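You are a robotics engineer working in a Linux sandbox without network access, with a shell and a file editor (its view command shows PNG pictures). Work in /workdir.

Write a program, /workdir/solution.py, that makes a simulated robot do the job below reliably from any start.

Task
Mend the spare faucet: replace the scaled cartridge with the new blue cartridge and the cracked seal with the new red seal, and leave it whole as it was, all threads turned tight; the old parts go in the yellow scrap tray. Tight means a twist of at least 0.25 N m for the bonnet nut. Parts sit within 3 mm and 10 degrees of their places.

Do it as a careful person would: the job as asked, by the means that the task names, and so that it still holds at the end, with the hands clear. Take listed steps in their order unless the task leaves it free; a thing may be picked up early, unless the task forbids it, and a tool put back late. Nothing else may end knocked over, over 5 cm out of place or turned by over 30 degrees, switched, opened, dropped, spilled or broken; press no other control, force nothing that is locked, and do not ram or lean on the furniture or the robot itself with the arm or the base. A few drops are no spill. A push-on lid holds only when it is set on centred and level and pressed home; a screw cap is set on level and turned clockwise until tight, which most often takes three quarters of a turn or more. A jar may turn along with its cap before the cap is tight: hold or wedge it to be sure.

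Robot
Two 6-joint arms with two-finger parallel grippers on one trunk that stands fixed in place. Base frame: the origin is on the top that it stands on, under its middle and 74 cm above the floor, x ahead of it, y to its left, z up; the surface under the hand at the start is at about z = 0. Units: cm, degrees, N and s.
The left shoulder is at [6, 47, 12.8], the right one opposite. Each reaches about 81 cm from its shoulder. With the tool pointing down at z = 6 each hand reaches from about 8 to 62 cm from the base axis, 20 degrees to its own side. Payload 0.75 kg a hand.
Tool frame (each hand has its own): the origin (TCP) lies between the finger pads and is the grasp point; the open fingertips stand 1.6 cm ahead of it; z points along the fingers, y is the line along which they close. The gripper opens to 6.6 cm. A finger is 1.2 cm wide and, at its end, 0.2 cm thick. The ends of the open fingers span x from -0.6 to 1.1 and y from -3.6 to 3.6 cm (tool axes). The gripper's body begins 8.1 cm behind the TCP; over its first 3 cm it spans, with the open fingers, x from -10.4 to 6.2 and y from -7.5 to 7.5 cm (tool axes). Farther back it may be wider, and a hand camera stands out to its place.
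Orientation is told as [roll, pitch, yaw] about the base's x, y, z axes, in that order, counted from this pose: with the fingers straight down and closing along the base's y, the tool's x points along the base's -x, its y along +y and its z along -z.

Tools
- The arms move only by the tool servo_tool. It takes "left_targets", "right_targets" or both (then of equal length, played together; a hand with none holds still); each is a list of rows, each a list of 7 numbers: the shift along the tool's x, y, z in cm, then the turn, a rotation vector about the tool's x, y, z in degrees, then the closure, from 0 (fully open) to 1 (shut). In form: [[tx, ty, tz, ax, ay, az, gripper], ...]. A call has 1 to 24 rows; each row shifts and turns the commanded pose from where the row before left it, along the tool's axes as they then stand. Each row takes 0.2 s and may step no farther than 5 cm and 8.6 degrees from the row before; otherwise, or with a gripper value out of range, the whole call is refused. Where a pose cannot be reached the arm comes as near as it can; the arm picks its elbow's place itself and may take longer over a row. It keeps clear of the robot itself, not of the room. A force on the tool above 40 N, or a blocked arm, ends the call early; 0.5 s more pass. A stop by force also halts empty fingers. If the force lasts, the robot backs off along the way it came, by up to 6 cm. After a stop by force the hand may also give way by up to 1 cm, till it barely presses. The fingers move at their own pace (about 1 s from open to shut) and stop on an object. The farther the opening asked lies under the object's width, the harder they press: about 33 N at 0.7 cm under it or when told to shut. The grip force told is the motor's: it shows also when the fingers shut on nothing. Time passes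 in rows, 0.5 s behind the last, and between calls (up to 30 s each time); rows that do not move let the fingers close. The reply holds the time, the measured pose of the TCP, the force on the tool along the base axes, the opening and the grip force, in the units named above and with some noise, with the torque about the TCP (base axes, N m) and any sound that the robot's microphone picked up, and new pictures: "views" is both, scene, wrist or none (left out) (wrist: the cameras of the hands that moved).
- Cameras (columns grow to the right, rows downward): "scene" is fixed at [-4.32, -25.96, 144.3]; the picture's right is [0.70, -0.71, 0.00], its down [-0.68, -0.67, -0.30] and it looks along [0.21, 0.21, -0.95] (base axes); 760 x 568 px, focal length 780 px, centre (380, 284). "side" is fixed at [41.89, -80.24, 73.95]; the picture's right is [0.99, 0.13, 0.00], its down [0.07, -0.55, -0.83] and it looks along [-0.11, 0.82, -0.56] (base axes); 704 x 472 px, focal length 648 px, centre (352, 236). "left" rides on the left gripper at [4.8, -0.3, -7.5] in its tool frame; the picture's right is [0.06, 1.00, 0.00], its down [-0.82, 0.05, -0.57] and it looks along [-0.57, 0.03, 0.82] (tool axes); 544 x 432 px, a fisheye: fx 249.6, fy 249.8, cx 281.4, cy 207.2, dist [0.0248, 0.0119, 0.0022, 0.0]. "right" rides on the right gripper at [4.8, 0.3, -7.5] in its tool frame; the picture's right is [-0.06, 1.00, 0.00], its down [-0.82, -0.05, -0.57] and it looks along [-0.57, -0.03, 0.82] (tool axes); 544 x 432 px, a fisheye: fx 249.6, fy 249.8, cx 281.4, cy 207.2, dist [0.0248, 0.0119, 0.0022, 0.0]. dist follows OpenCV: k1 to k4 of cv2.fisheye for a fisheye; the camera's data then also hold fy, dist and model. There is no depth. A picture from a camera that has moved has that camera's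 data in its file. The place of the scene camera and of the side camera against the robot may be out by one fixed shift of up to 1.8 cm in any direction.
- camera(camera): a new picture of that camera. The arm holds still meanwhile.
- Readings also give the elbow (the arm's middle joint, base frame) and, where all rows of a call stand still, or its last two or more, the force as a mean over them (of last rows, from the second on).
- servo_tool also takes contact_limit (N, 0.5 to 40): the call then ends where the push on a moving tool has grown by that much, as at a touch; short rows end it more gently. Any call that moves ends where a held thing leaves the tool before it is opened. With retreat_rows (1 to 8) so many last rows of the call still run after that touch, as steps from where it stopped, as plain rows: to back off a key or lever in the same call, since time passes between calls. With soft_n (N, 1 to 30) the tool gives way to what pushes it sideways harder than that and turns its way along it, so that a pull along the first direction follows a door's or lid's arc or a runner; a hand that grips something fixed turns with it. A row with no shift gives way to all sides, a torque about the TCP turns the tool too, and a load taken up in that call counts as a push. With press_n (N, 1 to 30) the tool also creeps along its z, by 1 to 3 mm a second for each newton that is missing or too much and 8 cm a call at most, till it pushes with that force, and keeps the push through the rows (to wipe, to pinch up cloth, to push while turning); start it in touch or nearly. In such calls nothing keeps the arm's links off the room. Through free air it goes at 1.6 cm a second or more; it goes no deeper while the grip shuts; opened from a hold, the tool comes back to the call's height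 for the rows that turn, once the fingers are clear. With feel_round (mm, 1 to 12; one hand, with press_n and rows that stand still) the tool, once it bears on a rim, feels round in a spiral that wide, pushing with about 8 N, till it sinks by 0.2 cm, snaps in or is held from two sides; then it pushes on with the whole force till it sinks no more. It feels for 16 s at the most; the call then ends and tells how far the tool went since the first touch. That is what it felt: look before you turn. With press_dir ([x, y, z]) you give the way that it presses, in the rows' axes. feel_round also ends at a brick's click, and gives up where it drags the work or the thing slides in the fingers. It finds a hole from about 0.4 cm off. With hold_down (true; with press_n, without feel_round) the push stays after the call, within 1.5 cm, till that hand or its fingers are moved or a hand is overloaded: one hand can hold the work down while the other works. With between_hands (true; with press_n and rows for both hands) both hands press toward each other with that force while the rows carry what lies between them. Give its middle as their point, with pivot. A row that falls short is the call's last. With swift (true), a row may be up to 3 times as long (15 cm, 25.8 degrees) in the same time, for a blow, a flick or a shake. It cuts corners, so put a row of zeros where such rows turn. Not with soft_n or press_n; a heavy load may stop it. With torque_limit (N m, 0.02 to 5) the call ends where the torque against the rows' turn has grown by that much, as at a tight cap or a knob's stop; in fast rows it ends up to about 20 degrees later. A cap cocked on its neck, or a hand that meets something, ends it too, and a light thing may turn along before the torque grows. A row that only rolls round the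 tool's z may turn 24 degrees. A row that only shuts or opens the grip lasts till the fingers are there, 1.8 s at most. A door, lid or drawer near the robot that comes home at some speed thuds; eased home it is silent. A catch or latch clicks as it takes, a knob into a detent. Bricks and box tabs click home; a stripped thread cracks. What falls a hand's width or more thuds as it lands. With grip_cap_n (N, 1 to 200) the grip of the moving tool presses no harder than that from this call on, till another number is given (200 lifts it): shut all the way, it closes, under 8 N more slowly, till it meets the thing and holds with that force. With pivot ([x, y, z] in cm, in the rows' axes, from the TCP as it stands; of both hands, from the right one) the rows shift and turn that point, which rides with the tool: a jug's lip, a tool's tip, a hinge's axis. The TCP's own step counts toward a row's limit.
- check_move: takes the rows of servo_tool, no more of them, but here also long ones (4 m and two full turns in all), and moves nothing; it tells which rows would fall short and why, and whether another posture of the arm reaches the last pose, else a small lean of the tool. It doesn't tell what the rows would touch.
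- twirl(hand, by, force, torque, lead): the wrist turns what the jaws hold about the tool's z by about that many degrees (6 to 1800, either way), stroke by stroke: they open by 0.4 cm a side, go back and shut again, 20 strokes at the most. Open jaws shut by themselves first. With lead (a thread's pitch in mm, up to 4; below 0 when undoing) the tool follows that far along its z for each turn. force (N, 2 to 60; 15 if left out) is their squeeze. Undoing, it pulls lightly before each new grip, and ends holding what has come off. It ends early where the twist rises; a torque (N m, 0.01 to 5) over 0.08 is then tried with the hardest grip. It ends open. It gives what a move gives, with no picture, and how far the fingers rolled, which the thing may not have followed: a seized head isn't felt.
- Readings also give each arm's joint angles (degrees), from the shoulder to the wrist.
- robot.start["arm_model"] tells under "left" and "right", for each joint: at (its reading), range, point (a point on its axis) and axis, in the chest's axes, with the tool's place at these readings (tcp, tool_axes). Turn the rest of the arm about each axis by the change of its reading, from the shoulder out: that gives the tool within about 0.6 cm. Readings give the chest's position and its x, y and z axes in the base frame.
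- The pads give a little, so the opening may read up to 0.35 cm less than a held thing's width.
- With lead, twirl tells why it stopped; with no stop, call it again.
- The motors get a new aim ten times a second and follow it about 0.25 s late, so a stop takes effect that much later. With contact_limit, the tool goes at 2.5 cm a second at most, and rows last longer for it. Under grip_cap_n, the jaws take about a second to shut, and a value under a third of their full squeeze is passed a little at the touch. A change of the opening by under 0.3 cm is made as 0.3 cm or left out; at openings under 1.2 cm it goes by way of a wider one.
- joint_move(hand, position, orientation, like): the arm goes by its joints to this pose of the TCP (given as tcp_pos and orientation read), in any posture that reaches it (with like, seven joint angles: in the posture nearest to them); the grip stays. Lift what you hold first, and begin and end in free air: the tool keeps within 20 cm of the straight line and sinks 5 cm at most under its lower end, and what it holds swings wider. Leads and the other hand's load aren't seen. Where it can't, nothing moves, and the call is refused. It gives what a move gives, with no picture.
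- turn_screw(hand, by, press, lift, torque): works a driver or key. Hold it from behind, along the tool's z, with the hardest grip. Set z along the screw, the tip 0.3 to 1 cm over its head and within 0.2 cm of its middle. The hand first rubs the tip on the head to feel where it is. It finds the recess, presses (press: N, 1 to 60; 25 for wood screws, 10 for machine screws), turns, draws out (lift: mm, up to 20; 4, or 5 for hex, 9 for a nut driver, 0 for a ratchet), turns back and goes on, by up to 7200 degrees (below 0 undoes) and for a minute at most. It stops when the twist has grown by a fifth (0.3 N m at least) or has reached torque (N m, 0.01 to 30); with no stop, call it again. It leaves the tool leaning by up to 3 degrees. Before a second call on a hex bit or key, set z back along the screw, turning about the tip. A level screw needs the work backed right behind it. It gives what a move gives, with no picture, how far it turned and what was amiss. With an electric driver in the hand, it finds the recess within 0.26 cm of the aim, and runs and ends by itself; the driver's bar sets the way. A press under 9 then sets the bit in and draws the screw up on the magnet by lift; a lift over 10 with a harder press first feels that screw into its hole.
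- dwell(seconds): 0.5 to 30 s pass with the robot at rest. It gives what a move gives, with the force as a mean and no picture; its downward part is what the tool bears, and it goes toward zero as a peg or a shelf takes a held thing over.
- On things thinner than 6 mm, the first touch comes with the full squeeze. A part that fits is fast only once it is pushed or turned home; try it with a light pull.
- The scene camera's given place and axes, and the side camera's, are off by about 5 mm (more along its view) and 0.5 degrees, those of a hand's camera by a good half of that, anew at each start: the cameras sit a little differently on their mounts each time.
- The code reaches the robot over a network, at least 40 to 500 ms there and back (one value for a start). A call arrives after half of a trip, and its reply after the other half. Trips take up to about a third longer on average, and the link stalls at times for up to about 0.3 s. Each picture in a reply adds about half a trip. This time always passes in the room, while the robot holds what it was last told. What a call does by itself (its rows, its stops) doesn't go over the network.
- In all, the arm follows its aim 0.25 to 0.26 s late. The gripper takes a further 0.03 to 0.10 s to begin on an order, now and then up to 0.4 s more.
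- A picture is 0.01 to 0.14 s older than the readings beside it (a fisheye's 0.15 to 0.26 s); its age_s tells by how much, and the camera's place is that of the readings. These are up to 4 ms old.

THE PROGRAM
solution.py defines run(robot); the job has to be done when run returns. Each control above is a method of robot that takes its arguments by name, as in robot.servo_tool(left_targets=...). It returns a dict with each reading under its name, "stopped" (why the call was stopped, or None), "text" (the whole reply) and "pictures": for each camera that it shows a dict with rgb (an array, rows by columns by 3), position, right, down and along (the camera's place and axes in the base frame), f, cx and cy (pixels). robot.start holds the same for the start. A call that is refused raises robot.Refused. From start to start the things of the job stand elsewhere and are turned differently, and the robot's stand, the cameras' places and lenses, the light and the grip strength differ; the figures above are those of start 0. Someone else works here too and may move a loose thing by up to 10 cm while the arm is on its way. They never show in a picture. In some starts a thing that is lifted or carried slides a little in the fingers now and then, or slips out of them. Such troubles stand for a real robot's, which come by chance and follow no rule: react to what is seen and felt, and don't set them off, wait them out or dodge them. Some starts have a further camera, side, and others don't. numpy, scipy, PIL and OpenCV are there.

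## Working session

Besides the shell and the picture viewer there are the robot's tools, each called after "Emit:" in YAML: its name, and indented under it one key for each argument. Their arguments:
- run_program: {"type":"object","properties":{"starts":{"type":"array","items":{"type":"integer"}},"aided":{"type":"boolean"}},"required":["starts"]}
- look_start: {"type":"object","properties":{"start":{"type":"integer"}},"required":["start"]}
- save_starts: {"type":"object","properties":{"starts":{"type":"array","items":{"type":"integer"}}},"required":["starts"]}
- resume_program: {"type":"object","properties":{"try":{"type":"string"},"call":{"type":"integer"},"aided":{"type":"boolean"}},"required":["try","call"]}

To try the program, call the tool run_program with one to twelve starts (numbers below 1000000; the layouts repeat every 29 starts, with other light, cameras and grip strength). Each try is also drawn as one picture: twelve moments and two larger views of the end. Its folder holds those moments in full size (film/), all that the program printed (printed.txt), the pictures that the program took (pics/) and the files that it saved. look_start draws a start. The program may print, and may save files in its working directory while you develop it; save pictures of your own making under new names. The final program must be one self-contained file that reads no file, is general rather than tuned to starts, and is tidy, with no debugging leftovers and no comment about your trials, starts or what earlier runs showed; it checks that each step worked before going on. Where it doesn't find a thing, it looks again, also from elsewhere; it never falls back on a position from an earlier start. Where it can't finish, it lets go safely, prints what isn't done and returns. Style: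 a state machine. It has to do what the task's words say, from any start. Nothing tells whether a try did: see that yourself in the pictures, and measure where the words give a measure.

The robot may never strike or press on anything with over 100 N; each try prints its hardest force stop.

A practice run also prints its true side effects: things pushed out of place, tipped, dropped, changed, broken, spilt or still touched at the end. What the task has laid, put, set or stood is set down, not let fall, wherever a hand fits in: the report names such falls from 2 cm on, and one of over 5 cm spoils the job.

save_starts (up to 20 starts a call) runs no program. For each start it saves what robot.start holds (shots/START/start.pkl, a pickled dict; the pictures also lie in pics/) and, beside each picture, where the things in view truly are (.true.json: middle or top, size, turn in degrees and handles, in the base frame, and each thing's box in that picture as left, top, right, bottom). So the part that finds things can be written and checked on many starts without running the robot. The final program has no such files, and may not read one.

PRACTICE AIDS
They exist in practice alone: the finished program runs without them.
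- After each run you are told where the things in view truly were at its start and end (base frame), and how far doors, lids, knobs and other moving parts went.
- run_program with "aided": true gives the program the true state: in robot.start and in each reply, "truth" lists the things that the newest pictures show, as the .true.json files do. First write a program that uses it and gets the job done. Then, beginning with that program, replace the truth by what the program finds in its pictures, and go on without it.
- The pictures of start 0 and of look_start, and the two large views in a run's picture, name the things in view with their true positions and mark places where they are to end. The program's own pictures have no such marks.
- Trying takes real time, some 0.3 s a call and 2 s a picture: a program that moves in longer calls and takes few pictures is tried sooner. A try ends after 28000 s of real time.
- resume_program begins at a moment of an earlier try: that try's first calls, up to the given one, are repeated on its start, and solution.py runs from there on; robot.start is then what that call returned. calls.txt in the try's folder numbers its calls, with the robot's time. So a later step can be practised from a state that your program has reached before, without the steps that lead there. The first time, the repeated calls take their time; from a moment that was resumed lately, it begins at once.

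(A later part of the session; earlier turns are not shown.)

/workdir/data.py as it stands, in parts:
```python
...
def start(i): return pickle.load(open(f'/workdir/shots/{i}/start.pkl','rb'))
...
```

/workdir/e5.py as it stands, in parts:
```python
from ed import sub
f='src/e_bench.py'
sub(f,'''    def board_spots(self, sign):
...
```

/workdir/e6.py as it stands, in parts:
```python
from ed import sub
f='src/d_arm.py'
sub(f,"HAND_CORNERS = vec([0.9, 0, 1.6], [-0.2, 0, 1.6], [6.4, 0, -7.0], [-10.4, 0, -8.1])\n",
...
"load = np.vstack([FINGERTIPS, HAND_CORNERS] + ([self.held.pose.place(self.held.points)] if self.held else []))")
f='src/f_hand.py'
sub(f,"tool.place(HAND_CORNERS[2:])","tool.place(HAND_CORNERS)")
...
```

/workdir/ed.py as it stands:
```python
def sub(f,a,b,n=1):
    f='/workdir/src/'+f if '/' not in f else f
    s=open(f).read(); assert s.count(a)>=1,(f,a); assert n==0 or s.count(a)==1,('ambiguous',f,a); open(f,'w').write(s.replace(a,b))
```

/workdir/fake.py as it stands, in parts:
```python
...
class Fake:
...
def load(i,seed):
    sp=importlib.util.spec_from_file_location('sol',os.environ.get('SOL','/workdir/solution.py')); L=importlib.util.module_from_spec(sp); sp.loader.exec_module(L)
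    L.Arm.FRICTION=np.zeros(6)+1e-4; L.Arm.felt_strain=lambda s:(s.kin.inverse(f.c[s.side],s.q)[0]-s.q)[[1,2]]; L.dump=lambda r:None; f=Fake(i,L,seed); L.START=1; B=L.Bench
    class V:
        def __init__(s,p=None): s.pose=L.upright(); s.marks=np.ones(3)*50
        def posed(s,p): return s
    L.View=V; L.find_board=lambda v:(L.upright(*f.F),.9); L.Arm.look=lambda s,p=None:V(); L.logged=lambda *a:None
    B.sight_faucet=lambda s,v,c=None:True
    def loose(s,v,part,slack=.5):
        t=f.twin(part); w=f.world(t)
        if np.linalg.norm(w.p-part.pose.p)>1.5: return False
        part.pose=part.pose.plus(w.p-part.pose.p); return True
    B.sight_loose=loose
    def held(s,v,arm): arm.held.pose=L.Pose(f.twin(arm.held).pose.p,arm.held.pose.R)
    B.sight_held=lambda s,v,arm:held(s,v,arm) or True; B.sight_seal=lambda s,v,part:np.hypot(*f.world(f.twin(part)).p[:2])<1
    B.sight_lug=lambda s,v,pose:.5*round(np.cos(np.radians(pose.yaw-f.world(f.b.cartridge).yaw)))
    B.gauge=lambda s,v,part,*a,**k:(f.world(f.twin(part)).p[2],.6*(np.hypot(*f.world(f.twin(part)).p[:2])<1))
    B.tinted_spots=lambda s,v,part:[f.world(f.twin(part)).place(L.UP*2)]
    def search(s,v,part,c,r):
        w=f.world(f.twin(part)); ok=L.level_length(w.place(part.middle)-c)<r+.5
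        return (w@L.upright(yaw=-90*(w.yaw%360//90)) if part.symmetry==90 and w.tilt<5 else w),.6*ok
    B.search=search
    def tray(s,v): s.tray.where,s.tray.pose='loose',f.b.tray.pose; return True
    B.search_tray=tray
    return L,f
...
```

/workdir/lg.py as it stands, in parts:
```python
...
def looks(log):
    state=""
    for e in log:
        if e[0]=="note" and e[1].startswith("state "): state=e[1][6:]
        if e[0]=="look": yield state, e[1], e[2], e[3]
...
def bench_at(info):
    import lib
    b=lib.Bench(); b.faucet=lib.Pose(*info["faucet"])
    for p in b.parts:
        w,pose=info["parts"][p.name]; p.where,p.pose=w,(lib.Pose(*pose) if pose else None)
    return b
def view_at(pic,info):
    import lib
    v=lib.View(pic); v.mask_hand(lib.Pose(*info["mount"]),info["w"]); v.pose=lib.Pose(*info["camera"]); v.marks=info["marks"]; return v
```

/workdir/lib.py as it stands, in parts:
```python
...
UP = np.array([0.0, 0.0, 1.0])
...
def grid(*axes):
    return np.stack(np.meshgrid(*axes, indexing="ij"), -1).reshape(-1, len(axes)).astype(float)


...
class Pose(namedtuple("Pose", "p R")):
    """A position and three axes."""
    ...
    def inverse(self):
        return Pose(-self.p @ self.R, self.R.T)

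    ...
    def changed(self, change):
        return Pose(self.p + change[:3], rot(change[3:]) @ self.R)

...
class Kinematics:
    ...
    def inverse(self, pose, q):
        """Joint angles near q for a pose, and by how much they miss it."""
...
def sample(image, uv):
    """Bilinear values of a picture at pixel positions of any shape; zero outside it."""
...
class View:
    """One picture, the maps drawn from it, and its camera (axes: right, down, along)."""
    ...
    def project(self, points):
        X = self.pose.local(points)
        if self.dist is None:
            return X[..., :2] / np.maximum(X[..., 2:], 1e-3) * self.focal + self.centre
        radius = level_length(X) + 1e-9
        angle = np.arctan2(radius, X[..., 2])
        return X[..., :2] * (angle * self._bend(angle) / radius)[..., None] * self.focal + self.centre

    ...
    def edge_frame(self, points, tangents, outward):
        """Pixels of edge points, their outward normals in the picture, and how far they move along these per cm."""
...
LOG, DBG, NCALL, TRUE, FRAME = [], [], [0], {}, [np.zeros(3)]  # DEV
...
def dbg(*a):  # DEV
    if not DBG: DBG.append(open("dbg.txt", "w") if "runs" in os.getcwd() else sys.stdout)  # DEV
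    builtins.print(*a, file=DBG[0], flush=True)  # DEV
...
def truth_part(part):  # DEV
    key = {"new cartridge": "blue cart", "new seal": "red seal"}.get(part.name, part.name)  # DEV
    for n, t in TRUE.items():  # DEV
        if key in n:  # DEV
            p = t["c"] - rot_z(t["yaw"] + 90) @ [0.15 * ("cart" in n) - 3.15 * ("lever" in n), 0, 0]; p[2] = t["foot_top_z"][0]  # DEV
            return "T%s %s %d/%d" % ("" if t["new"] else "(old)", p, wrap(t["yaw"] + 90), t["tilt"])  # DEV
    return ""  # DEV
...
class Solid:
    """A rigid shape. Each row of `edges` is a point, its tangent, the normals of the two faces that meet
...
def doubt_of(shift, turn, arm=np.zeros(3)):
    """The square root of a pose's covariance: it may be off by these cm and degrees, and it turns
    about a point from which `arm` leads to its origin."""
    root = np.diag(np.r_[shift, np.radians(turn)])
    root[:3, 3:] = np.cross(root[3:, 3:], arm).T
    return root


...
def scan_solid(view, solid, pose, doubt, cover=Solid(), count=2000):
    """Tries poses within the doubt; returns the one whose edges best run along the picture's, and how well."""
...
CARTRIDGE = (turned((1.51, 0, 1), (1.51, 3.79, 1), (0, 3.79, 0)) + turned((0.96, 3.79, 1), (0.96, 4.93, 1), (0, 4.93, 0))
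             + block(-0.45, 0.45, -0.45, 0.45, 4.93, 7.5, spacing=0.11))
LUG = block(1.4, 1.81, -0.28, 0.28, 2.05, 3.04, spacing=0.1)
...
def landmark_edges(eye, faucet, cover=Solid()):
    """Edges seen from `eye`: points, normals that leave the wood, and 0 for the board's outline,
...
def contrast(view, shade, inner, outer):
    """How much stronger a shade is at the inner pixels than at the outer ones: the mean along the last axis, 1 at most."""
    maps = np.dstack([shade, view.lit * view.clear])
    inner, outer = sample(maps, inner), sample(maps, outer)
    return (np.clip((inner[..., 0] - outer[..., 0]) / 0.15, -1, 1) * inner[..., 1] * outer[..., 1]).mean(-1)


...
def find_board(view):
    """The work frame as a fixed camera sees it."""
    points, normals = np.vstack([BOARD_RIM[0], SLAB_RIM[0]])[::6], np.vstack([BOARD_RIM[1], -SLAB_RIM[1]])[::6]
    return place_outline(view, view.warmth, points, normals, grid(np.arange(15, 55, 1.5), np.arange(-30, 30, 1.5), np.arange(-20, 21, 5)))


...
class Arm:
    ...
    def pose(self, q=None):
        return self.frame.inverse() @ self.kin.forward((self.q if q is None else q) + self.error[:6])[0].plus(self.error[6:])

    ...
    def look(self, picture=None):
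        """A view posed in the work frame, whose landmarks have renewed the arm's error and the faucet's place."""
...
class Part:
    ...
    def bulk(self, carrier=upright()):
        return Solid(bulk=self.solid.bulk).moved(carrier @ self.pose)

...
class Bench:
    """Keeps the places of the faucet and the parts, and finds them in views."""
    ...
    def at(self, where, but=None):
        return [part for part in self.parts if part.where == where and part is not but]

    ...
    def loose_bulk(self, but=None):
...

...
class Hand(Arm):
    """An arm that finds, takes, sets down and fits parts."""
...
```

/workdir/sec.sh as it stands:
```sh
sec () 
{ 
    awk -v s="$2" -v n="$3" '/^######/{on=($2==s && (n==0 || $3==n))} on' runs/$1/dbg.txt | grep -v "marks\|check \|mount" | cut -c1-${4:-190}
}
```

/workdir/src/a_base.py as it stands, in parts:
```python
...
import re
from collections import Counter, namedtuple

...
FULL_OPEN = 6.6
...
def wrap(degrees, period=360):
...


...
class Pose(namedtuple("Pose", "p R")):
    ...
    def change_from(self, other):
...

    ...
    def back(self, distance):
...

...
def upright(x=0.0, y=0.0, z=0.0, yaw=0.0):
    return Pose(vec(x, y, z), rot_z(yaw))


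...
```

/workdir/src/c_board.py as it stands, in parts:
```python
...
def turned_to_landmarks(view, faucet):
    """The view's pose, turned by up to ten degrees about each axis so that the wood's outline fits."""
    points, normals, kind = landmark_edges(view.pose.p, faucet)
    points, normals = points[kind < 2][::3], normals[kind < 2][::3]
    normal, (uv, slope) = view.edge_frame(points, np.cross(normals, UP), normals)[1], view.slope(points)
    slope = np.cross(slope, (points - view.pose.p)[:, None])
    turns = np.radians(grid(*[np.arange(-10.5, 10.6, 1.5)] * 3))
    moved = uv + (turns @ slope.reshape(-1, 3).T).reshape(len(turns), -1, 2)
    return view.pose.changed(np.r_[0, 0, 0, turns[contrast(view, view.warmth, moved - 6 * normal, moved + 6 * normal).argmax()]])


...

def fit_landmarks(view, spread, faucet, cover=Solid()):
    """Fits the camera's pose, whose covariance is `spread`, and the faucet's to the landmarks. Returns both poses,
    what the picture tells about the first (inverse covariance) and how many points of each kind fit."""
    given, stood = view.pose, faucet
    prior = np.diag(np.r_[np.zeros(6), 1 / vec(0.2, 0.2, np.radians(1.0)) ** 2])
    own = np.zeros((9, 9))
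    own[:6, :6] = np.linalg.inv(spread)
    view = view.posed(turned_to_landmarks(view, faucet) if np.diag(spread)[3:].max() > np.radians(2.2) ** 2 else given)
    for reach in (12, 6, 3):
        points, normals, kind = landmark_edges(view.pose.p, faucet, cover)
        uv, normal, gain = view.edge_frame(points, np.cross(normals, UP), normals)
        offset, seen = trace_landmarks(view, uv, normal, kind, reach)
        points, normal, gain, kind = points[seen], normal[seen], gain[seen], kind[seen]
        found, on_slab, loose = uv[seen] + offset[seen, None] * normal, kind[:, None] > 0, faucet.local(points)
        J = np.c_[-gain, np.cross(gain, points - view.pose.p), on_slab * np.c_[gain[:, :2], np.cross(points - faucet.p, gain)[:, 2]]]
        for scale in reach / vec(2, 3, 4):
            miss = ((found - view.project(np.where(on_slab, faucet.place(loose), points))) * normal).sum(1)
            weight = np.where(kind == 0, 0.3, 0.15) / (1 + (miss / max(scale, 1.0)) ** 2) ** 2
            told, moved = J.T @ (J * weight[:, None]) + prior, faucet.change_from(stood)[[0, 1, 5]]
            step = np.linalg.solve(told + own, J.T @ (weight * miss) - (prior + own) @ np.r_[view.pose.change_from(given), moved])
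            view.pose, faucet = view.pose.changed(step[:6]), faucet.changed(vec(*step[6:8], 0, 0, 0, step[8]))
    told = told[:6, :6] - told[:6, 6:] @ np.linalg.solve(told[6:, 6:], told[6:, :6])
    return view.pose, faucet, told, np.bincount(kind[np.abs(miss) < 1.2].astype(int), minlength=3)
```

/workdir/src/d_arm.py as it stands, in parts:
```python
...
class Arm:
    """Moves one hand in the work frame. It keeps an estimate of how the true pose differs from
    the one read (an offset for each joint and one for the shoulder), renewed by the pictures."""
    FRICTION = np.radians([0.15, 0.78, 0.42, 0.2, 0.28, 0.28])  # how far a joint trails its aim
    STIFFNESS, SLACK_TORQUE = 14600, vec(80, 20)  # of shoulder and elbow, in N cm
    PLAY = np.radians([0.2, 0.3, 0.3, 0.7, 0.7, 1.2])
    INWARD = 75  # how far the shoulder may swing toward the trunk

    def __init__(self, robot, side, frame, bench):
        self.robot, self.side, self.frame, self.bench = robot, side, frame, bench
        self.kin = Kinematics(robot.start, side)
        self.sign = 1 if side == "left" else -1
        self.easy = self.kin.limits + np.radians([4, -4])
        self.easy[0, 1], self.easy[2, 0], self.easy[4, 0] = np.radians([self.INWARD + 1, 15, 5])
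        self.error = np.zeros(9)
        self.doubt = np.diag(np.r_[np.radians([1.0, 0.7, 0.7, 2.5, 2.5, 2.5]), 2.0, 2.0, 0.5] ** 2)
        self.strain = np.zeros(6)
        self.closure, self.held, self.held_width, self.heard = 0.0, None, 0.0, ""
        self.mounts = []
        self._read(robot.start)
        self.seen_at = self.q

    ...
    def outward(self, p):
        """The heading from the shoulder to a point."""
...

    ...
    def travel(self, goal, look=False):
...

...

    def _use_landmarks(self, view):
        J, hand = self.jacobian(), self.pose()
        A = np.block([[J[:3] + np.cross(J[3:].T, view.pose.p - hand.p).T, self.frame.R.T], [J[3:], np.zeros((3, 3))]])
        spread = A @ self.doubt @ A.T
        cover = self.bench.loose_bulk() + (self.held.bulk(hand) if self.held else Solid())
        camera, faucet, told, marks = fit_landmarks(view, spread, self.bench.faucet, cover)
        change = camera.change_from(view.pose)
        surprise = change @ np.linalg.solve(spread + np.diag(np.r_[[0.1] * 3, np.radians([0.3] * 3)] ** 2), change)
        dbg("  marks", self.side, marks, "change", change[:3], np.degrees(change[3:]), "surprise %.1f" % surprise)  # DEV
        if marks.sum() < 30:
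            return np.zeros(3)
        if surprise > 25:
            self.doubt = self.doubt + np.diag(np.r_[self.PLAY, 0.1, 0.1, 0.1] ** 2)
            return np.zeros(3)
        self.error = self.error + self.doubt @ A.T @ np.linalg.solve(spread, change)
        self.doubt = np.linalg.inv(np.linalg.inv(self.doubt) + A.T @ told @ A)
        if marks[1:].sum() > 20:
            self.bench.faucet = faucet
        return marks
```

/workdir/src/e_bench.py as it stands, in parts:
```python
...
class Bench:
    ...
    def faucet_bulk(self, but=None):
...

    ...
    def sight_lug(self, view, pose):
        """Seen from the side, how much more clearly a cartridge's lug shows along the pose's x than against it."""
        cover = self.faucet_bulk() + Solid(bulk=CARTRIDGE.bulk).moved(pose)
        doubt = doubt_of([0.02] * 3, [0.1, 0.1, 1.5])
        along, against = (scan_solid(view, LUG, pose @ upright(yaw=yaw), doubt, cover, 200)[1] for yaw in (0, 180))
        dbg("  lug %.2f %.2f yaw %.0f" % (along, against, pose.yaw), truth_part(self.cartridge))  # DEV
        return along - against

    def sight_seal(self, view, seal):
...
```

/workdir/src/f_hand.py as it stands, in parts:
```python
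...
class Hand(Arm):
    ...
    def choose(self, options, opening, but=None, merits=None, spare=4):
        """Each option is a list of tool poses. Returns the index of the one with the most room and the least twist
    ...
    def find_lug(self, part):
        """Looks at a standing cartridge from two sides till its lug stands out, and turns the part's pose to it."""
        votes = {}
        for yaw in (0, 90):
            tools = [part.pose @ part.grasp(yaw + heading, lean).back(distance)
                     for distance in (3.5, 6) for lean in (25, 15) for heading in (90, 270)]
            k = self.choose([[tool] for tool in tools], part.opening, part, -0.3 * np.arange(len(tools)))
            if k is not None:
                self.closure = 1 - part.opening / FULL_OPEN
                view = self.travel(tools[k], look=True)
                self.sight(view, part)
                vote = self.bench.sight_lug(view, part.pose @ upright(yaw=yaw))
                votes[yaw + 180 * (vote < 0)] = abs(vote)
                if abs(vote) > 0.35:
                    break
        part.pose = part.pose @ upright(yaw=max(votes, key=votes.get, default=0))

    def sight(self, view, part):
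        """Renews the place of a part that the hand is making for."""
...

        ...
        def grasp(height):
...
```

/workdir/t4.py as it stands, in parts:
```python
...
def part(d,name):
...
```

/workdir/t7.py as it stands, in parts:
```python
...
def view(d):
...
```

```bash
cd /workdir && sed -n '/^class View/,$p' src/a_base.py; cat > t17.py <<'EOF'
import lib, data, numpy as np, sys, io, os
from lib import *
lib.DBG[:]=[io.StringIO()]
def one(i):
    st=data.start(i)
    class R: start=st
    b=Bench(); fixed=[View(st['pictures'][n]) for n in ('scene','side') if n in st['pictures']]
    frame,q=find_board(fixed[0]); out='%3d board %.2f off %s %.1f'%(i,q,(frame.p-data.F(i))[:2],frame.yaw)
    for side in ('left','right'):
        h=Hand(R,side,frame,b); lib.DBG[0]=s=io.StringIO(); v=h.look(st['pictures'][side])
        pts,nr,kind=landmark_edges(v.pose.p,b.faucet); n=(sample(v.clear,v.project(pts))>.5).sum()
        l=[l for l in s.getvalue().splitlines() if 'marks' in l][0]
        out+=' | %s %3d/%3d %.2f s%s'%(side[0],v.marks.sum(),n,v.marks.sum()/max(n,1),l.split()[-1])
    return out
if __name__=='__main__':
    from multiprocessing import Pool
    for r in Pool(2).imap(one,sorted(int(d) for d in os.listdir('shots'))): print(r)
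EOF
OMP_NUM_THREADS=1 python3 t17.py
```

```text
class View:
    """One picture, the maps drawn from it, and its camera (axes: right, down, along)."""

    def __init__(self, picture):
        axes = np.array([picture["right"], picture["down"], picture["along"]], float).T
        self.pose = Pose(vec(*picture["position"]), nearest_rotation(axes))
        self.focal = vec(picture["f"], picture.get("fy", picture["f"]))
        self.centre = vec(picture["cx"], picture["cy"]) - 0.5
        self.dist = picture.get("dist")
        self.rgb = np.asarray(picture["rgb"], np.float32)
        self.crisp, self.soft = (cv2.GaussianBlur(self.rgb, (0, 0), blur) for blur in (0.7, 1.0))
        red, green, blue = cv2.split(self.soft)
        self.value = np.maximum(np.maximum(red, green), blue)
        self.warmth = (red - blue) / (red + blue + 20)
        level = np.percentile(self.value[::6, ::6], 85)
        dark = (self.value < 22) | ((self.value < 0.3 * level) & (self.warmth < 0.25))
        self.lit = 1 - cv2.dilate(dark.astype(np.uint8), np.ones((5, 5), np.uint8)).astype(np.float32)
        gx, gy = (cv2.Sobel(self.soft, -1, *way, scale=0.125) for way in ((1, 0), (0, 1)))
        xx, yy, xy = (cv2.GaussianBlur((a * b).sum(-1), (0, 0), 0.8) for a, b in ((gx, gx), (gy, gy), (gx, gy)))
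        self.noise = max(1.0, 1.5 * float(np.sqrt(np.percentile((xx + yy)[::4, ::4], 55))))
        self.grain = np.dstack([xx - yy, 2 * xy]) / (xx + yy + (1.5 * self.noise) ** 2)[..., None]
        self.clear = np.ones_like(self.value)

    def posed(self, pose):
        """The same picture, with the camera's pose given in another frame."""
        other = copy.copy(self)
        other.pose = pose
        return other

    def mask_hand(self, mount, width):
        """Leaves out the fingers and the dark corners; `mount` is the camera's pose in the tool frame."""
        cv2.circle(self.clear, tuple(int(v) for v in self.centre), 480, 0.0, 400)
        for sign in (-1, 1):
            back, tip, heel, root = self.posed(mount).project((FINGER + [0, width / 2, 0]) * [1, sign, 1])
            shape = np.int32([back, tip, heel, root, 5 * root - 4 * heel, back + [600 * sign, 600], back + [600 * sign, 0]])
            cv2.fillPoly(self.clear, [shape], 0.0)
            cv2.polylines(self.clear, [shape], True, 0.0, 6)

    def _bend(self, angle):
        k, a = self.dist, angle * angle
        return 1 + a * (k[0] + a * (k[1] + a * (k[2] + a * k[3])))

    def project(self, points):
        X = self.pose.local(points)
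        if self.dist is None:
            return X[..., :2] / np.maximum(X[..., 2:], 1e-3) * self.focal + self.centre
        radius = level_length(X) + 1e-9
        angle = np.arctan2(radius, X[..., 2])
        return X[..., :2] * (angle * self._bend(angle) / radius)[..., None] * self.focal + self.centre

    def at_height(self, uv, z):
        """Where the rays through these pixels meet a level plane."""
        m = (np.asarray(uv, float) - self.centre) / self.focal
        radius = np.linalg.norm(m, axis=-1, keepdims=True) + 1e-9
        angle = np.arctan(radius)
        for _ in range(0 if self.dist is None else 8):
            angle = radius / self._bend(angle)
        rays = np.concatenate([m * np.sin(angle) / radius, np.cos(angle)], -1) @ self.pose.R.T
        return self.pose.p + rays * (z - self.pose.p[2]) / np.minimum(rays[..., 2:], -1e-3)

    def slope(self, points):
        """Pixels of the points, and how they move for each cm of shift."""
        uv = self.project(points)
        return uv, np.stack([self.project(points + 1e-3 * e) - uv for e in np.eye(3)], -1) * 1e3

    def edge_frame(self, points, tangents, outward):
        """Pixels of edge points, their outward normals in the picture, and how far they move along these per cm."""
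        uv, slope = self.slope(points)
        along = unit(np.einsum("nij,nj->ni", slope, tangents))
        normal = np.c_[along[:, 1], -along[:, 0]]
        normal *= np.where(np.einsum("ni,nij,nj->n", normal, slope, outward) < 0, -1, 1)[:, None]
        return uv, normal, np.einsum("ni,nij->nj", normal, slope)


def fit_mount(view, width):
    """For a view posed in the tool frame: the camera position at which the fingers' outline fits, and how well."""
    points, tangents, outward = [], [], []
    for sign in (-1, 1):
        corner = (FINGER + [0, width / 2, 0]) * [1, sign, 1]
        for a, b, t, out in ((1, 0, np.linspace(0.12, 1, 14), [1, 0, 1]), (1, 2, np.linspace(0.2, 0.8, 8), [0, -sign, 0]),
                             (2, 3, np.linspace(0.08, 1, 14), [0, -sign, 0])):
            points.append(corner[a] + t[:, None] * (corner[b] - corner[a]))
            tangents.append(np.tile(corner[b] - corner[a], (len(t), 1)))
            outward.append(np.tile(out, (len(t), 1)))
    points, tangents, outward = np.vstack(points), np.vstack(tangents), np.vstack(outward)
    normal, (uv, slope) = view.edge_frame(points, tangents, outward)[1], view.slope(points)
    span = np.arange(-0.8, 0.81, 0.08)
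    shifts = grid(span, span, span[::2])
    moved = uv + (shifts @ slope.reshape(-1, 3).T).reshape(len(shifts), -1, 2)
    level = np.log(view.value + 15)
    inner = sample(level, moved - 2.5 * normal)
    score = np.clip(sample(level, moved + 2.5 * normal) - inner, -0.3, 0.7).sum(1) - 0.5 * inner.sum(1)
    shift, steps = shifts[score.argmax()], np.arange(-4, 4.1, 0.5)
    for scale in (2.0, 0.8, 0.8):
        uv, normal, gain = view.edge_frame(points + shift, tangents, outward)
        grey = profiles(view.rgb, uv, normal, steps).mean(-1)
        miss = peak_centre(grey[:, 2:] - grey[:, :-2], steps[1:-1])
        weight = np.clip((grey[:, -3:] - grey[:, :3]).mean(1) / 25, 0, 1) ** 2 / (1 + (miss / scale) ** 2)
        shift = shift + np.linalg.solve(gain.T @ (gain * weight[:, None]) + np.eye(3), gain.T @ (weight * miss))
    return view.pose.p - shift, weight.mean()
  0 board 0.94 off [-1.14  1.22] 0.7 | l 254/254 1.00 s2.4 | r  82/ 85 0.96 s1.5
  1 board 0.74 off [1.06 0.56] 0.0 | l 298/301 0.99 s1.0 | r 284/291 0.98 s6.4
  2 board 0.83 off [-0.28  0.5 ] -0.4 | l 242/255 0.95 s2.7 | r 250/250 1.00 s1.2
  3 board 0.77 off [ 0.78 -0.21] 0.5 | l 277/295 0.94 s0.7 | r 236/255 0.93 s5.2
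  4 board 0.66 off [-0.22  0.  ] 0.7 | l 251/252 1.00 s1.3 | r 233/252 0.92 s2.5
  5 board 0.70 off [0.28 0.71] -0.3 | l 233/248 0.94 s0.9 | r 248/254 0.98 s2.3
  6 board 1.00 off [-0.64  0.08] 0.0 | l 211/211 1.00 s8.5 | r  74/ 78 0.95 s0.6
  7 board 0.79 off [0.92 0.29] 0.7 | l 272/294 0.93 s0.8 | r 269/291 0.92 s2.3
  8 board 0.71 off [-0.08  0.94] 0.5 | l 312/330 0.95 s6.2 | r 273/288 0.95 s3.1
  9 board 0.76 off [-0.    0.58] 1.1 | l 300/303 0.99 s0.4 | r 258/298 0.87 s3.7
 10 board 0.66 off [ 0.01 -1.  ] 0.3 | l 266/291 0.91 s3.9 | r 314/337 0.93 s1.6
 11 board 0.72 off [-1.72 -0.07] 0.3 | l 287/287 1.00 s3.7 | r 293/299 0.98 s5.0
 12 board 0.94 off [-0.51 -0.86] 0.5 | l 333/344 0.97 s2.9 | r 184/187 0.98 s3.4
 13 board 0.79 off [ 0.   -0.86] 0.7 | l 240/255 0.94 s1.3 | r 276/298 0.93 s0.9
 14 board 0.80 off [ 0.64 -0.86] -0.7 | l 279/294 0.95 s4.9 | r 278/297 0.94 s4.5
 15 board 0.96 off [-0.72  2.07] 0.4 | l 242/257 0.94 s3.7 | r  94/ 92 1.02 s1.4
 16 board 0.72 off [-0.78  1.15] 0.7 | l 302/304 0.99 s5.1 | r 258/286 0.90 s2.1
 17 board 0.70 off [-1.    0.49] 0.9 | l 282/300 0.94 s1.6 | r 269/296 0.91 s2.1
 18 board 0.66 off [-0.14  1.66] 0.3 | l 231/245 0.94 s3.4 | r 244/251 0.97 s2.2
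 19 board 0.71 off [ 0.64 -0.78] 0.3 | l 265/287 0.92 s6.3 | r 305/312 0.98 s2.7
 20 board 0.77 off [-0.36 -0.22] 0.3 | l 286/307 0.93 s0.1 | r 265/292 0.91 s0.5
 21 board 0.90 off [ 0.42 -1.22] -0.3 | l 174/176 0.99 s1.4 | r 320/305 1.05 s1.3
 22 board 0.70 off [ 0.36 -0.86] -0.8 | l 290/297 0.98 s0.5 | r 268/299 0.90 s3.7
 23 board 1.00 off [0.5  0.14] -0.1 | l 181/181 1.00 s4.0 | r 316/336 0.94 s4.3
 24 board 0.65 off [-1.43 -0.36] -0.4 | l 300/306 0.98 s1.3 | r 273/286 0.95 s2.3
 25 board 0.84 off [-0.07 -0.86] 0.4 | l 280/299 0.94 s0.4 | r 234/255 0.92 s1.7
 26 board 0.79 off [-0.06 -0.58] 0.3 | l 320/345 0.93 s1.9 | r 261/280 0.93 s4.8
 27 board 0.71 off [1.14 0.78] 0.1 | l 283/296 0.96 s3.6 | r 242/273 0.89 s2.8
 28 board 0.76 off [ 0.86 -2.21] 0.0 | l 322/333 0.97 s5.5 | r 267/300 0.89 s2.8
 33 board 0.85 off [0.   1.29] 0.3 | l 252/255 0.99 s1.6 | r 107/272 0.39 s19.2
 41 board 0.99 off [ 0.14 -0.78] -0.4 | l 337/340 0.99 s2.4 | r 193/196 0.98 s3.7
 42 board 0.82 off [-0.36 -0.  ] 0.0 | l 285/300 0.95 s0.8 | r 271/291 0.93 s0.6
 47 board 0.94 off [-0.58 -1.72] -0.1 | l 242/253 0.96 s4.1 | r 245/251 0.98 s1.3
100 board 0.72 off [0.36 0.36] -0.1 | l 252/254 0.99 s0.5 | r 273/295 0.93 s0.5
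101 board 0.98 off [-1.86 -0.99] 0.3 | l 288/291 0.99 s5.0 | r 201/202 1.00 s4.7
102 board 0.94 off [-0.5  -1.86] -0.1 | l 236/253 0.93 s6.2 | r  75/ 78 0.96 s2.5
103 board 0.70 off [ 0.57 -1.07] 0.3 | l 301/301 1.00 s5.3 | r 255/285 0.89 s1.9
104 board 0.77 off [-1.94  0.36] -0.7 | l 290/305 0.95 s1.9 | r 282/301 0.94 s3.7
105 board 0.65 off [-0.29  0.43] 0.5 | l 242/248 0.98 s2.2 | r 239/254 0.94 s1.7
106 board 0.79 off [1.08 1.79] -0.3 | l 238/332 0.72 s5.7 | r 289/298 0.97 s2.7
107 board 0.73 off [-0.42 -1.79] 1.1 | l 291/292 1.00 s0.7 | r 288/297 0.97 s1.6
108 board 0.78 off [-1.5   0.93] -0.5 | l 235/298 0.79 s1.5 | r 298/322 0.93 s2.7
109 board 0.71 off [-0.78  0.71] 0.4 | l 264/296 0.89 s0.8 | r 284/302 0.94 s2.2
110 board 0.98 off [ 0.07 -1.64] -0.4 | l 177/179 0.99 s2.8 | r 235/249 0.94 s5.9
111 board 0.72 off [2.92 1.64] -0.7 | l 291/299 0.97 s3.0 | r 282/288 0.98 s5.8
112 board 0.88 off [-0.22  1.5 ] -0.3 | l 251/253 0.99 s0.5 | r 278/298 0.93 s3.4
113 board 0.70 off [3.36 1.44] 0.0 | l 284/303 0.94 s5.7 | r 270/285 0.95 s7.4
114 board 0.84 off [-0.51  1.28] 0.4 | l 309/316 0.98 s2.3 | r 273/286 0.95 s3.4
115 board 0.68 off [-0.08  1.36] -0.4 | l 283/300 0.94 s3.3 | r 265/291 0.91 s1.3
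```

```bash
cd /workdir && cat > t18.py <<'EOF'
import lib, lg, numpy as np, sys, io, os, glob
from lib import *
lib.DBG[:]=[io.StringIO()]
def one(run):
    st,log=lg.load(run); out=[]
    for state,side,pic,info in lg.looks(log):
        if info['camera'][0][2]<14: continue
        v=lg.view_at(pic,info); b=lg.bench_at(info)
        hand=v.pose@Pose(*info['mount']).inverse(); cover=b.loose_bulk()
        for p in b.at('hand'): cover=cover+p.bulk(hand)
        pts,nr,kind=landmark_edges(v.pose.p,b.faucet,cover); c=(sample(v.clear,v.project(pts))>.5)
        out.append((run,state,info['n'],int(info['marks'].sum()),int(c.sum()),info['marks'],np.bincount(kind[c].astype(int),minlength=3)))
    return out
if __name__=='__main__':
    from multiprocessing import Pool
    rows=sum(Pool(2).map(one,[p.split('/')[1] for p in glob.glob('runs/014_*/log.pkl')]),[])
    sh=np.array([r[3]/max(r[4],1) for r in rows]); n=np.array([r[4] for r in rows])
    print(len(rows),np.percentile(sh[n>45],[1,2,5,10,25,50]),np.percentile(n,[1,5,10,25,50]))
    for k in np.argsort(sh)[:200]:
        if n[k]>40 and sh[k]<0.66: print('%.2f'%sh[k],*rows[k])
EOF
OMP_NUM_THREADS=1 python3 t18.py | cut -c1-120 | head -50
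```

```text
869 [0.7  0.76 0.8  0.83 0.88 0.94] [ 51.68  78.4   96.   122.   148.  ]
0.00 014_start56 nut_off 82 0 52 [0. 0. 0.] [35  0 17]
0.54 014_start41 scrap_seal 269 42 78 [42  0  0] [78  0  0]
0.56 014_start48 nut_off 74 30 54 [ 8  0 22] [31  0 23]
0.56 014_start39 nut_on 214 48 85 [35  0 13] [60  0 25]
0.57 014_start48 nut_on 195 50 88 [35  0 15] [62  0 26]
0.57 014_start39 nut_off 76 31 54 [ 9  0 22] [32  0 22]
0.62 014_start36 nut_off 94 45 72 [21  0 24] [48  0 24]
0.65 014_start56 nut_on 215 55 84 [38  0 17] [62  0 22]
```

```bash
cd /workdir && cat > t19.py <<'EOF'
import lib, data, numpy as np, sys, io, os
from lib import *
lib.DBG[:]=[io.StringIO()]
def cands(view,faucet):
    points, normals, kind = landmark_edges(view.pose.p, faucet)
    points, normals = points[kind < 2][::3], normals[kind < 2][::3]
    normal, (uv, slope) = view.edge_frame(points, np.cross(normals, UP), normals)[1], view.slope(points)
    slope = np.cross(slope, (points - view.pose.p)[:, None])
    turns = np.radians(grid(*[np.arange(-10.5, 10.6, 1.5)] * 3))
    moved = uv + (turns @ slope.reshape(-1, 3).T).reshape(len(turns), -1, 2)
    sc=contrast(view, view.warmth, moved - 6 * normal, moved + 6 * normal); out=[]
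    for _ in range(5):
        k=sc.argmax(); out.append((turns[k],sc[k])); sc[np.linalg.norm(turns-turns[k],axis=1)<np.radians(4)]=-1
    return out
for i,side in ((33,'right'),(106,'left'),(108,'left')):
    st=data.start(i)
    class R: start=st
    frame,q=find_board(View(st['pictures']['scene']))
    for k in range(5):
        b=Bench(); h=Hand(R,side,frame,b); lib.DBG[0]=s=io.StringIO()
        def f(view,faucet):
            t,sc=cands(view,faucet)[k]; print(i,np.degrees(t),'%.2f'%sc,end=' '); return view.pose.changed(np.r_[0,0,0,t])
        lib.turned_to_landmarks=f
        v=h.look(st['pictures'][side]); print([l for l in s.getvalue().splitlines() if 'marks' in l][0])
EOF
OMP_NUM_THREADS=1 python3 t19.py
```

```text
33 [10.5 -3.   4.5] 0.30   marks right [105   0   1] change [0.14 3.88 0.54] [9.91 0.37 1.67] surprise 19.0
33 [10.5  0.   1.5] 0.28   marks right [92  0  1] change [0.12 3.69 0.53] [9.97 0.33 1.68] surprise 19.0
33 [-1.5 -1.5  4.5] 0.23   marks right [72  0 48] change [ 0.13  0.06 -0.21] [-1.61  0.7   2.17] surprise 1.7
33 [10.5 -7.5  7.5] 0.23   marks right [102   0   3] change [0.18 5.23 0.55] [9.5  0.41 1.71] surprise 19.4
33 [-1.5  1.5  1.5] 0.23   marks right [72  0 48] change [ 0.13  0.07 -0.21] [-1.61  0.69  2.17] surprise 1.7
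106 [ 4.5  3.  -4.5] 0.63   marks left [174  16  48] change [0.66 2.79 0.4 ] [-0.22  3.39 -4.36] surprise 5.7
106 [ 0.  3. -3.] 0.62   marks left [200  66  48] change [1.5  3.36 0.79] [-1.17  4.56 -4.34] surprise 9.5
106 [ 1.5  1.5 -7.5] 0.50   marks left [202  66  15] change [1.51 3.22 0.86] [-1.02  4.58 -4.34] surprise 9.4
106 [3. 3. 0.] 0.48   marks left [202  65  48] change [1.51 3.4  0.77] [-1.21  4.58 -4.33] surprise 9.6
106 [-7.5  3.  -3. ] 0.47   marks left [139  14   0] change [-1.08 -4.06 -0.89] [-1.23  0.76 -4.4 ] surprise 7.6
108 [0.  1.5 3. ] 0.71   marks left [206  29   0] change [-1.49  0.58  0.18] [-0.6   0.04  2.08] surprise 1.5
108 [ 0.   1.5 -1.5] 0.55   marks left [206  29   0] change [-1.48  0.58  0.19] [-0.59  0.04  2.08] surprise 1.5
108 [0.  1.5 7.5] 0.48   marks left [206  28  48] change [-1.51  0.68  0.15] [-0.69  0.01  2.08] surprise 1.6
108 [-4.5  1.5  1.5] 0.46   marks left [148  11   0] change [-1.43 -2.33  0.2 ] [-0.28  0.11  2.08] surprise 2.5
108 [4.5 1.5 0. ] 0.45   marks left [176  16  20] change [-2.21  0.19 -0.3 ] [ 0.12 -1.05  2.1 ] surprise 2.3
```

```bash
cd /workdir && cat > e7.py <<'EOF'
from ed import sub
sub('c_board.py','''    """The view's pose, turned by up to ten degrees about each axis so that the wood's outline fits."""''',
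'''    """The view's pose, turned by up to ten degrees about each axis: the few turns at which the wood's outline fits best."""''')
sub('c_board.py','''    return view.pose.changed(np.r_[0, 0, 0, turns[contrast(view, view.warmth, moved - 6 * normal, moved + 6 * normal).argmax()]])
''','''    score, poses = contrast(view, view.warmth, moved - 6 * normal, moved + 6 * normal), []
    for _ in range(5):
        turn = turns[score.argmax()]
        score[np.linalg.norm(turns - turn, axis=1) < np.radians(4)] = -1
        poses.append(view.pose.changed(np.r_[0, 0, 0, turn]))
    return poses
''')
sub('c_board.py','''def fit_landmarks(view, spread, faucet, cover=Solid()):
    """Fits the camera's pose, whose covariance is `spread`, and the faucet's to the landmarks. Returns both poses,
    what the picture tells about the first (inverse covariance) and how many points of each kind fit."""
    given, stood = view.pose, faucet
''','''LandmarkFit = namedtuple("LandmarkFit", "camera faucet told marks expected")


def fit_landmarks(view, spread, faucet, cover):
    """Fits the camera's pose, whose covariance is `spread`, and the faucet's to the landmarks. Returns both poses,
    what the picture tells about the first (inverse covariance), how many points of each kind fit and how many should."""
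    wide = np.diag(spread)[3:].max() > np.radians(2.2) ** 2
    starts = [view.pose] + (turned_to_landmarks(view, faucet) if wide else [])
    fits = [refine_landmarks(view.posed(start), view.pose, spread, faucet, cover) for start in starts]
    return max(fits, key=lambda fit: fit.marks.sum() - 0.5 * fit.expected)


def refine_landmarks(view, given, spread, faucet, cover):
    stood = faucet
''')
sub('c_board.py','''    view = view.posed(turned_to_landmarks(view, faucet) if np.diag(spread)[3:].max() > np.radians(2.2) ** 2 else given)
''','')
sub('c_board.py','''    return view.pose, faucet, told, np.bincount(kind[np.abs(miss) < 1.2].astype(int), minlength=3)
''','''    marks = np.bincount(kind[np.abs(miss) < 1.2].astype(int), minlength=3)
    return LandmarkFit(view.pose, faucet, told, marks, (sample(view.clear, uv) > 0.5).sum())
''')
sub('d_arm.py','''    INWARD = 75''','''    FIRST_DOUBT = np.diag(np.r_[np.radians([1.0, 0.7, 0.7, 2.5, 2.5, 2.5]), 2.0, 2.0, 0.5] ** 2)
    INWARD = 75''')
sub('d_arm.py','''        self.error = np.zeros(9)
        self.doubt = np.diag(np.r_[np.radians([1.0, 0.7, 0.7, 2.5, 2.5, 2.5]), 2.0, 2.0, 0.5] ** 2)
        self.strain = np.zeros(6)
''','''        self.error, self.doubt, self.strain = np.zeros(9), self.FIRST_DOUBT, np.zeros(6)
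''')
sub('d_arm.py','''        spread = A @ self.doubt @ A.T
        cover = self.bench.loose_bulk() + (self.held.bulk(hand) if self.held else Solid())
        camera, faucet, told, marks = fit_landmarks(view, spread, self.bench.faucet, cover)
        change = camera.change_from(view.pose)
''','''        cover = self.bench.loose_bulk() + (self.held.bulk(hand) if self.held else Solid())
        fit = fit_landmarks(view, A @ self.doubt @ A.T, self.bench.faucet, cover)
        if fit.marks.sum() < 0.6 * fit.expected:
            afresh = fit_landmarks(view, A @ (self.doubt + 2 * self.FIRST_DOUBT) @ A.T, self.bench.faucet, cover)
            dbg("  AFRESH", fit.marks, fit.expected, afresh.marks, afresh.expected)  # DEV
            if afresh.marks[0] > 50 and afresh.marks.sum() > max(90, 0.75 * afresh.expected):
                fit, self.doubt = afresh, self.doubt + 2 * self.FIRST_DOUBT
        spread, change, marks = A @ self.doubt @ A.T, fit.camera.change_from(view.pose), fit.marks
''')
sub('d_arm.py','''"surprise %.1f" % surprise)''','''"of", fit.expected, "surprise %.1f" % surprise)''')
sub('d_arm.py','A.T @ told @ A','A.T @ fit.told @ A')
sub('d_arm.py','self.bench.faucet = faucet','self.bench.faucet = fit.faucet')
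sub('d_arm.py','''    def _use_landmarks(self, view):
''','''    def _use_landmarks(self, view):
        """Where too few landmarks fit, the error is sought afresh. Returns how many of each kind were used."""
''')
sub('a_base.py','from collections import Counter','from collections import Counter, namedtuple')
# lug
sub('f_hand.py','''        """Looks at a standing cartridge from two sides till its lug stands out, and turns the part's pose to it."""
        votes = {}
        for yaw in (0, 90):
            tools = [part.pose @ part.grasp(yaw + heading, lean).back(distance)
                     for distance in (3.5, 6) for lean in (25, 15) for heading in (90, 270)]
            k = self.choose([[tool] for tool in tools], part.opening, part, -0.3 * np.arange(len(tools)))
            if k is not None:
                self.closure = 1 - part.opening / FULL_OPEN
                view = self.travel(tools[k], look=True)
                self.sight(view, part)
                vote = self.bench.sight_lug(view, part.pose @ upright(yaw=yaw))
                votes[yaw + 180 * (vote < 0)] = abs(vote)
                if abs(vote) > 0.35:
                    break
        part.pose = part.pose @ upright(yaw=max(votes, key=votes.get, default=0))
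''','''        """Looks at a standing cartridge from side after side till its lug stands out, and turns the part's pose to it."""
        sightings, nearest = [], self.outward(part.pose.p) - part.pose.yaw
        for heading in sorted(range(0, 360, 90), key=lambda heading: abs(wrap(heading - nearest))):
            tools = [part.pose @ part.grasp(heading, lean).back(distance) for distance in (3.5, 6) for lean in (25, 15)]
            k = self.choose([[tool] for tool in tools], part.opening, part, -0.3 * np.arange(len(tools)))
            if k is not None:
                self.closure = 1 - part.opening / FULL_OPEN
                view = self.travel(tools[k], look=True)
                self.sight(view, part)
                sightings += [(self.bench.sight_lug(view, part.pose @ upright(yaw=yaw)), yaw) for yaw in (heading - 90, heading + 90)]
                if max(sightings)[0] > 0.22:
                    break
        part.pose = part.pose @ upright(yaw=max(sightings, default=(0, 0))[1])
''')
sub('e_bench.py','''        """Seen from the side, how much more clearly a cartridge's lug shows along the pose's x than against it."""
        cover = self.faucet_bulk() + Solid(bulk=CARTRIDGE.bulk).moved(pose)
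        doubt = doubt_of([0.02] * 3, [0.1, 0.1, 1.5])
        along, against = (scan_solid(view, LUG, pose @ upright(yaw=yaw), doubt, cover, 200)[1] for yaw in (0, 180))
        dbg("  lug %.2f %.2f yaw %.0f" % (along, against, pose.yaw), truth_part(self.cartridge))  # DEV
        return along - against
''','''        """Seen from the side, how clearly the lug of a cartridge in this pose shows."""
        cover = self.faucet_bulk() + Solid(bulk=CARTRIDGE.bulk).moved(pose)
        score = scan_solid(view, LUG, pose, doubt_of([0.02] * 3, [0.1, 0.1, 1.5]), cover, 200)[1]
        dbg("  lug %.2f yaw %.0f" % (score, pose.yaw), truth_part(self.cartridge))  # DEV
        return score
''')
EOF
python3 e7.py; sed -i 's/B.sight_lug=lambda s,v,pose:.5\*round/B.sight_lug=lambda s,v,pose:.5*round/' fake.py; python3 build.py lib; OMP_NUM_THREADS=1 python3 t17.py | awk '{print $1,$(NF-7),$(NF-6),$(NF-5),$(NF-1),$NF}' | paste - - - | column -t | cut -c1-200
```

```text
bash: column: command not found
```

```bash
cd /workdir && . ./sec.sh; for v in 3 4 5 6 7; do sec 014_start41 scrap_seal $v 200 | grep -v "settle\|chose" | awk '/SEARCH/{ if ($5>0.36 || $6>0.36) print; next} {print}' | head -24; done
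```

```text
###### scrap_seal 3 t 259.0 #145
== find cracked seal t 0.0 #146 r [  0.99 -57.44  32.49] h-1 l2 w 6.59 F [-0.1, 0.0, -0.1] -0.01
  SEARCH cracked seal 12 0 0.54 [ -9.66 -34.76   0.  ] -3 0.54 [ -9.67 -34.76   0.  ] -0 T [ 8.6 23.   0.8] 117/90
  SEARCH cracked seal 3 0 0.49 [ -9.81 -35.    -0.03] 4 0.48 [ -9.81 -35.    -0.03] -3 T(old) [ 8.6 23.   0.8] 117/90
  loose cracked seal 0.31 [-10.52 -35.46  -0.02] 4/0 moved [-0.71 -0.46  0.01] T(old) [ 8.6 23.   0.8] 117/90
TROUBLE scrap_seal the cracked seal is not where it was
###### scrap_seal 4 t 286.4 #160
== find cracked seal t 262.9 #161 l [-5.93 33.16 26.32] h0 l1 w 6.59 F [5.5, -2.2, 4.4] 0.01
TROUBLE scrap_seal the left hand does not find the cracked seal
###### scrap_seal 5 t 330.6 #184
== find cracked seal t 289.8 #185 r [ -5.51 -51.41  26.15] h0 l0 w 4.4 F [5.3, 2.2, 4.3] 0.0
  SEARCH cracked seal 3 0 0.45 [ -9.81 -35.07  -0.02] 2 0.44 [ -9.81 -35.07  -0.03] 0 T(old) [ 8.6 23.   0.8] 117/90
  SEARCH cracked seal 12 0 0.49 [ -9.08 -33.11   0.02] -9 0.49 [ -9.07 -33.09   0.01] -11 T(old) [ 8.6 23.   0.8] 117/90
  SEARCH cracked seal 12 0 0.55 [ -9.76 -34.89   0.02] 0 0.54 [ -9.74 -34.89   0.03] -1 T(old) [ 8.6 23.   0.8] 117/90
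  SEARCH cracked seal 3 0 0.44 [ -9.79 -35.07  -0.  ] -3 0.43 [ -9.78 -35.07  -0.03] -0 T(old) [ 8.6 23.   0.8] 117/90
  SEARCH cracked seal 12 0 0.64 [ -9.63 -34.79   0.02] -4 0.63 [ -9.63 -34.79   0.01] 1 T [ 8.6 23.   0.8] 117/90
  SEARCH cracked seal 3 0 0.40 [ -9.77 -35.03  -0.04] 1 0.40 [ -9.75 -35.02  -0.02] 4 T(old) [ 8.6 23.   0.8] 117/90
  SEARCH cracked seal 12 0 0.45 [-4.3  11.1   0.93] 5 0.40 [-4.29 11.11  0.93] 0 T [ 8.6 23.   0.8] 117/90
  SEARCH cracked seal 12 0 0.42 [2.21 4.87 3.62] -2 0.31 [10.37  8.64  0.9 ] 6 T [ 8.6 23.   0.8] 117/90
  SEARCH cracked seal 12 0 0.37 [ 8.88 24.39  1.31] 4 0.36 [ 8.87 24.4   1.31] 6 T [ 8.6 23.   0.8] 117/90
TROUBLE scrap_seal the right hand does not find the cracked seal
###### scrap_seal 6 t 376.2 #211
== find cracked seal t 334.6 #212 l [-6.26 32.43 25.9 ] h0 l1 w 6.59 F [4.3, -1.2, 3.6] -0.01
  SEARCH cracked seal 3 0 0.38 [-12.42 -39.42   0.11] -9 0.25 [ -9.85 -33.39  -0.  ] -4 T [ 8.6 23.   0.8] 117/90
  SEARCH cracked seal 3 0 0.41 [-12.49 -39.44   0.14] -11 0.32 [ -9.98 -33.65  -0.05] -4 T [ 8.6 23.   0.8] 117/90
  SEARCH cracked seal 12 0 0.39 [-10.21  27.9    0.87] 8 0.38 [-10.21  27.93   0.88] 3 T [ 8.6 23.   0.8] 117/90
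TROUBLE scrap_seal the left hand does not find the cracked seal
###### scrap_seal 7 t 426.7 #238
== find cracked seal t 381.2 #239 r [ -5.75 -51.49  25.87] h0 l2 w 6.59 F [4.8, 2.5, 4.0] 0.0
  SEARCH cracked seal 3 0 0.44 [ -9.83 -35.05   0.  ] 2 0.42 [ -9.84 -35.06  -0.01] -2 T(old) [ 8.6 23.   0.8] 117/90
  SEARCH cracked seal 12 0 0.53 [ -9.1  -33.11   0.  ] -11 0.51 [ -9.12 -33.12   0.01] -11 T(old) [ 8.6 23.   0.8] 117/90
  SEARCH cracked seal 12 0 0.55 [ -9.74 -34.86   0.02] -3 0.53 [ -9.75 -34.87   0.03] 5 T(old) [ 8.6 23.   0.8] 117/90
  SEARCH cracked seal 3 0 0.46 [ -9.76 -35.09  -0.01] 1 0.46 [ -9.76 -35.1   -0.  ] 1 T(old) [ 8.6 23.   0.8] 117/90
  loose cracked seal 0.39 [-10.62 -35.56   0.  ] 1/0 moved [-0.87 -0.47  0.01] T(old) [ 8.6 23.   0.8] 117/90
  loose cracked seal 0.48 [-10.   -34.81   0.07] 1/0 moved [0.63 0.75 0.07] T(old) [ 8.6 23.   0.8] 117/90
  sink [-0.03 -0.05 -0.31]
== seized cracked seal t 460.6 #260 r [ -9.25 -33.5    1.88] h60 l28 w 2.9 F [-0.4, -2.1, 0.1] -0.02
  held cracked seal 0.13 [ -9.79 -34.47   3.66] tilt 2.1 slid [ 0.08 -0.    0.03] T(old) [ 8.6 23.   0.8] 117/90
  held cracked seal 0.14 [ -1.36 -20.95   6.93] tilt 49.5 slid [0.11 0.   0.05] T(old) [ 8.6 23.   0.8] 117/90
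  sink [-0.18 -0.28 -0.53]
TROUBLE scrap_seal the cracked seal does not come down on its spot
  held cracked seal 0.13 [  3.35 -26.66   7.21] tilt 49.9 slid [0.11 0.   0.03] T(old) [ 8.6 23.   0.8] 117/90
  sink [-0.04 -0.25 -0.48]
  sink [-0.44 -0.51 -0.82]
  sink [-0.42 -0.49 -0.77]
```

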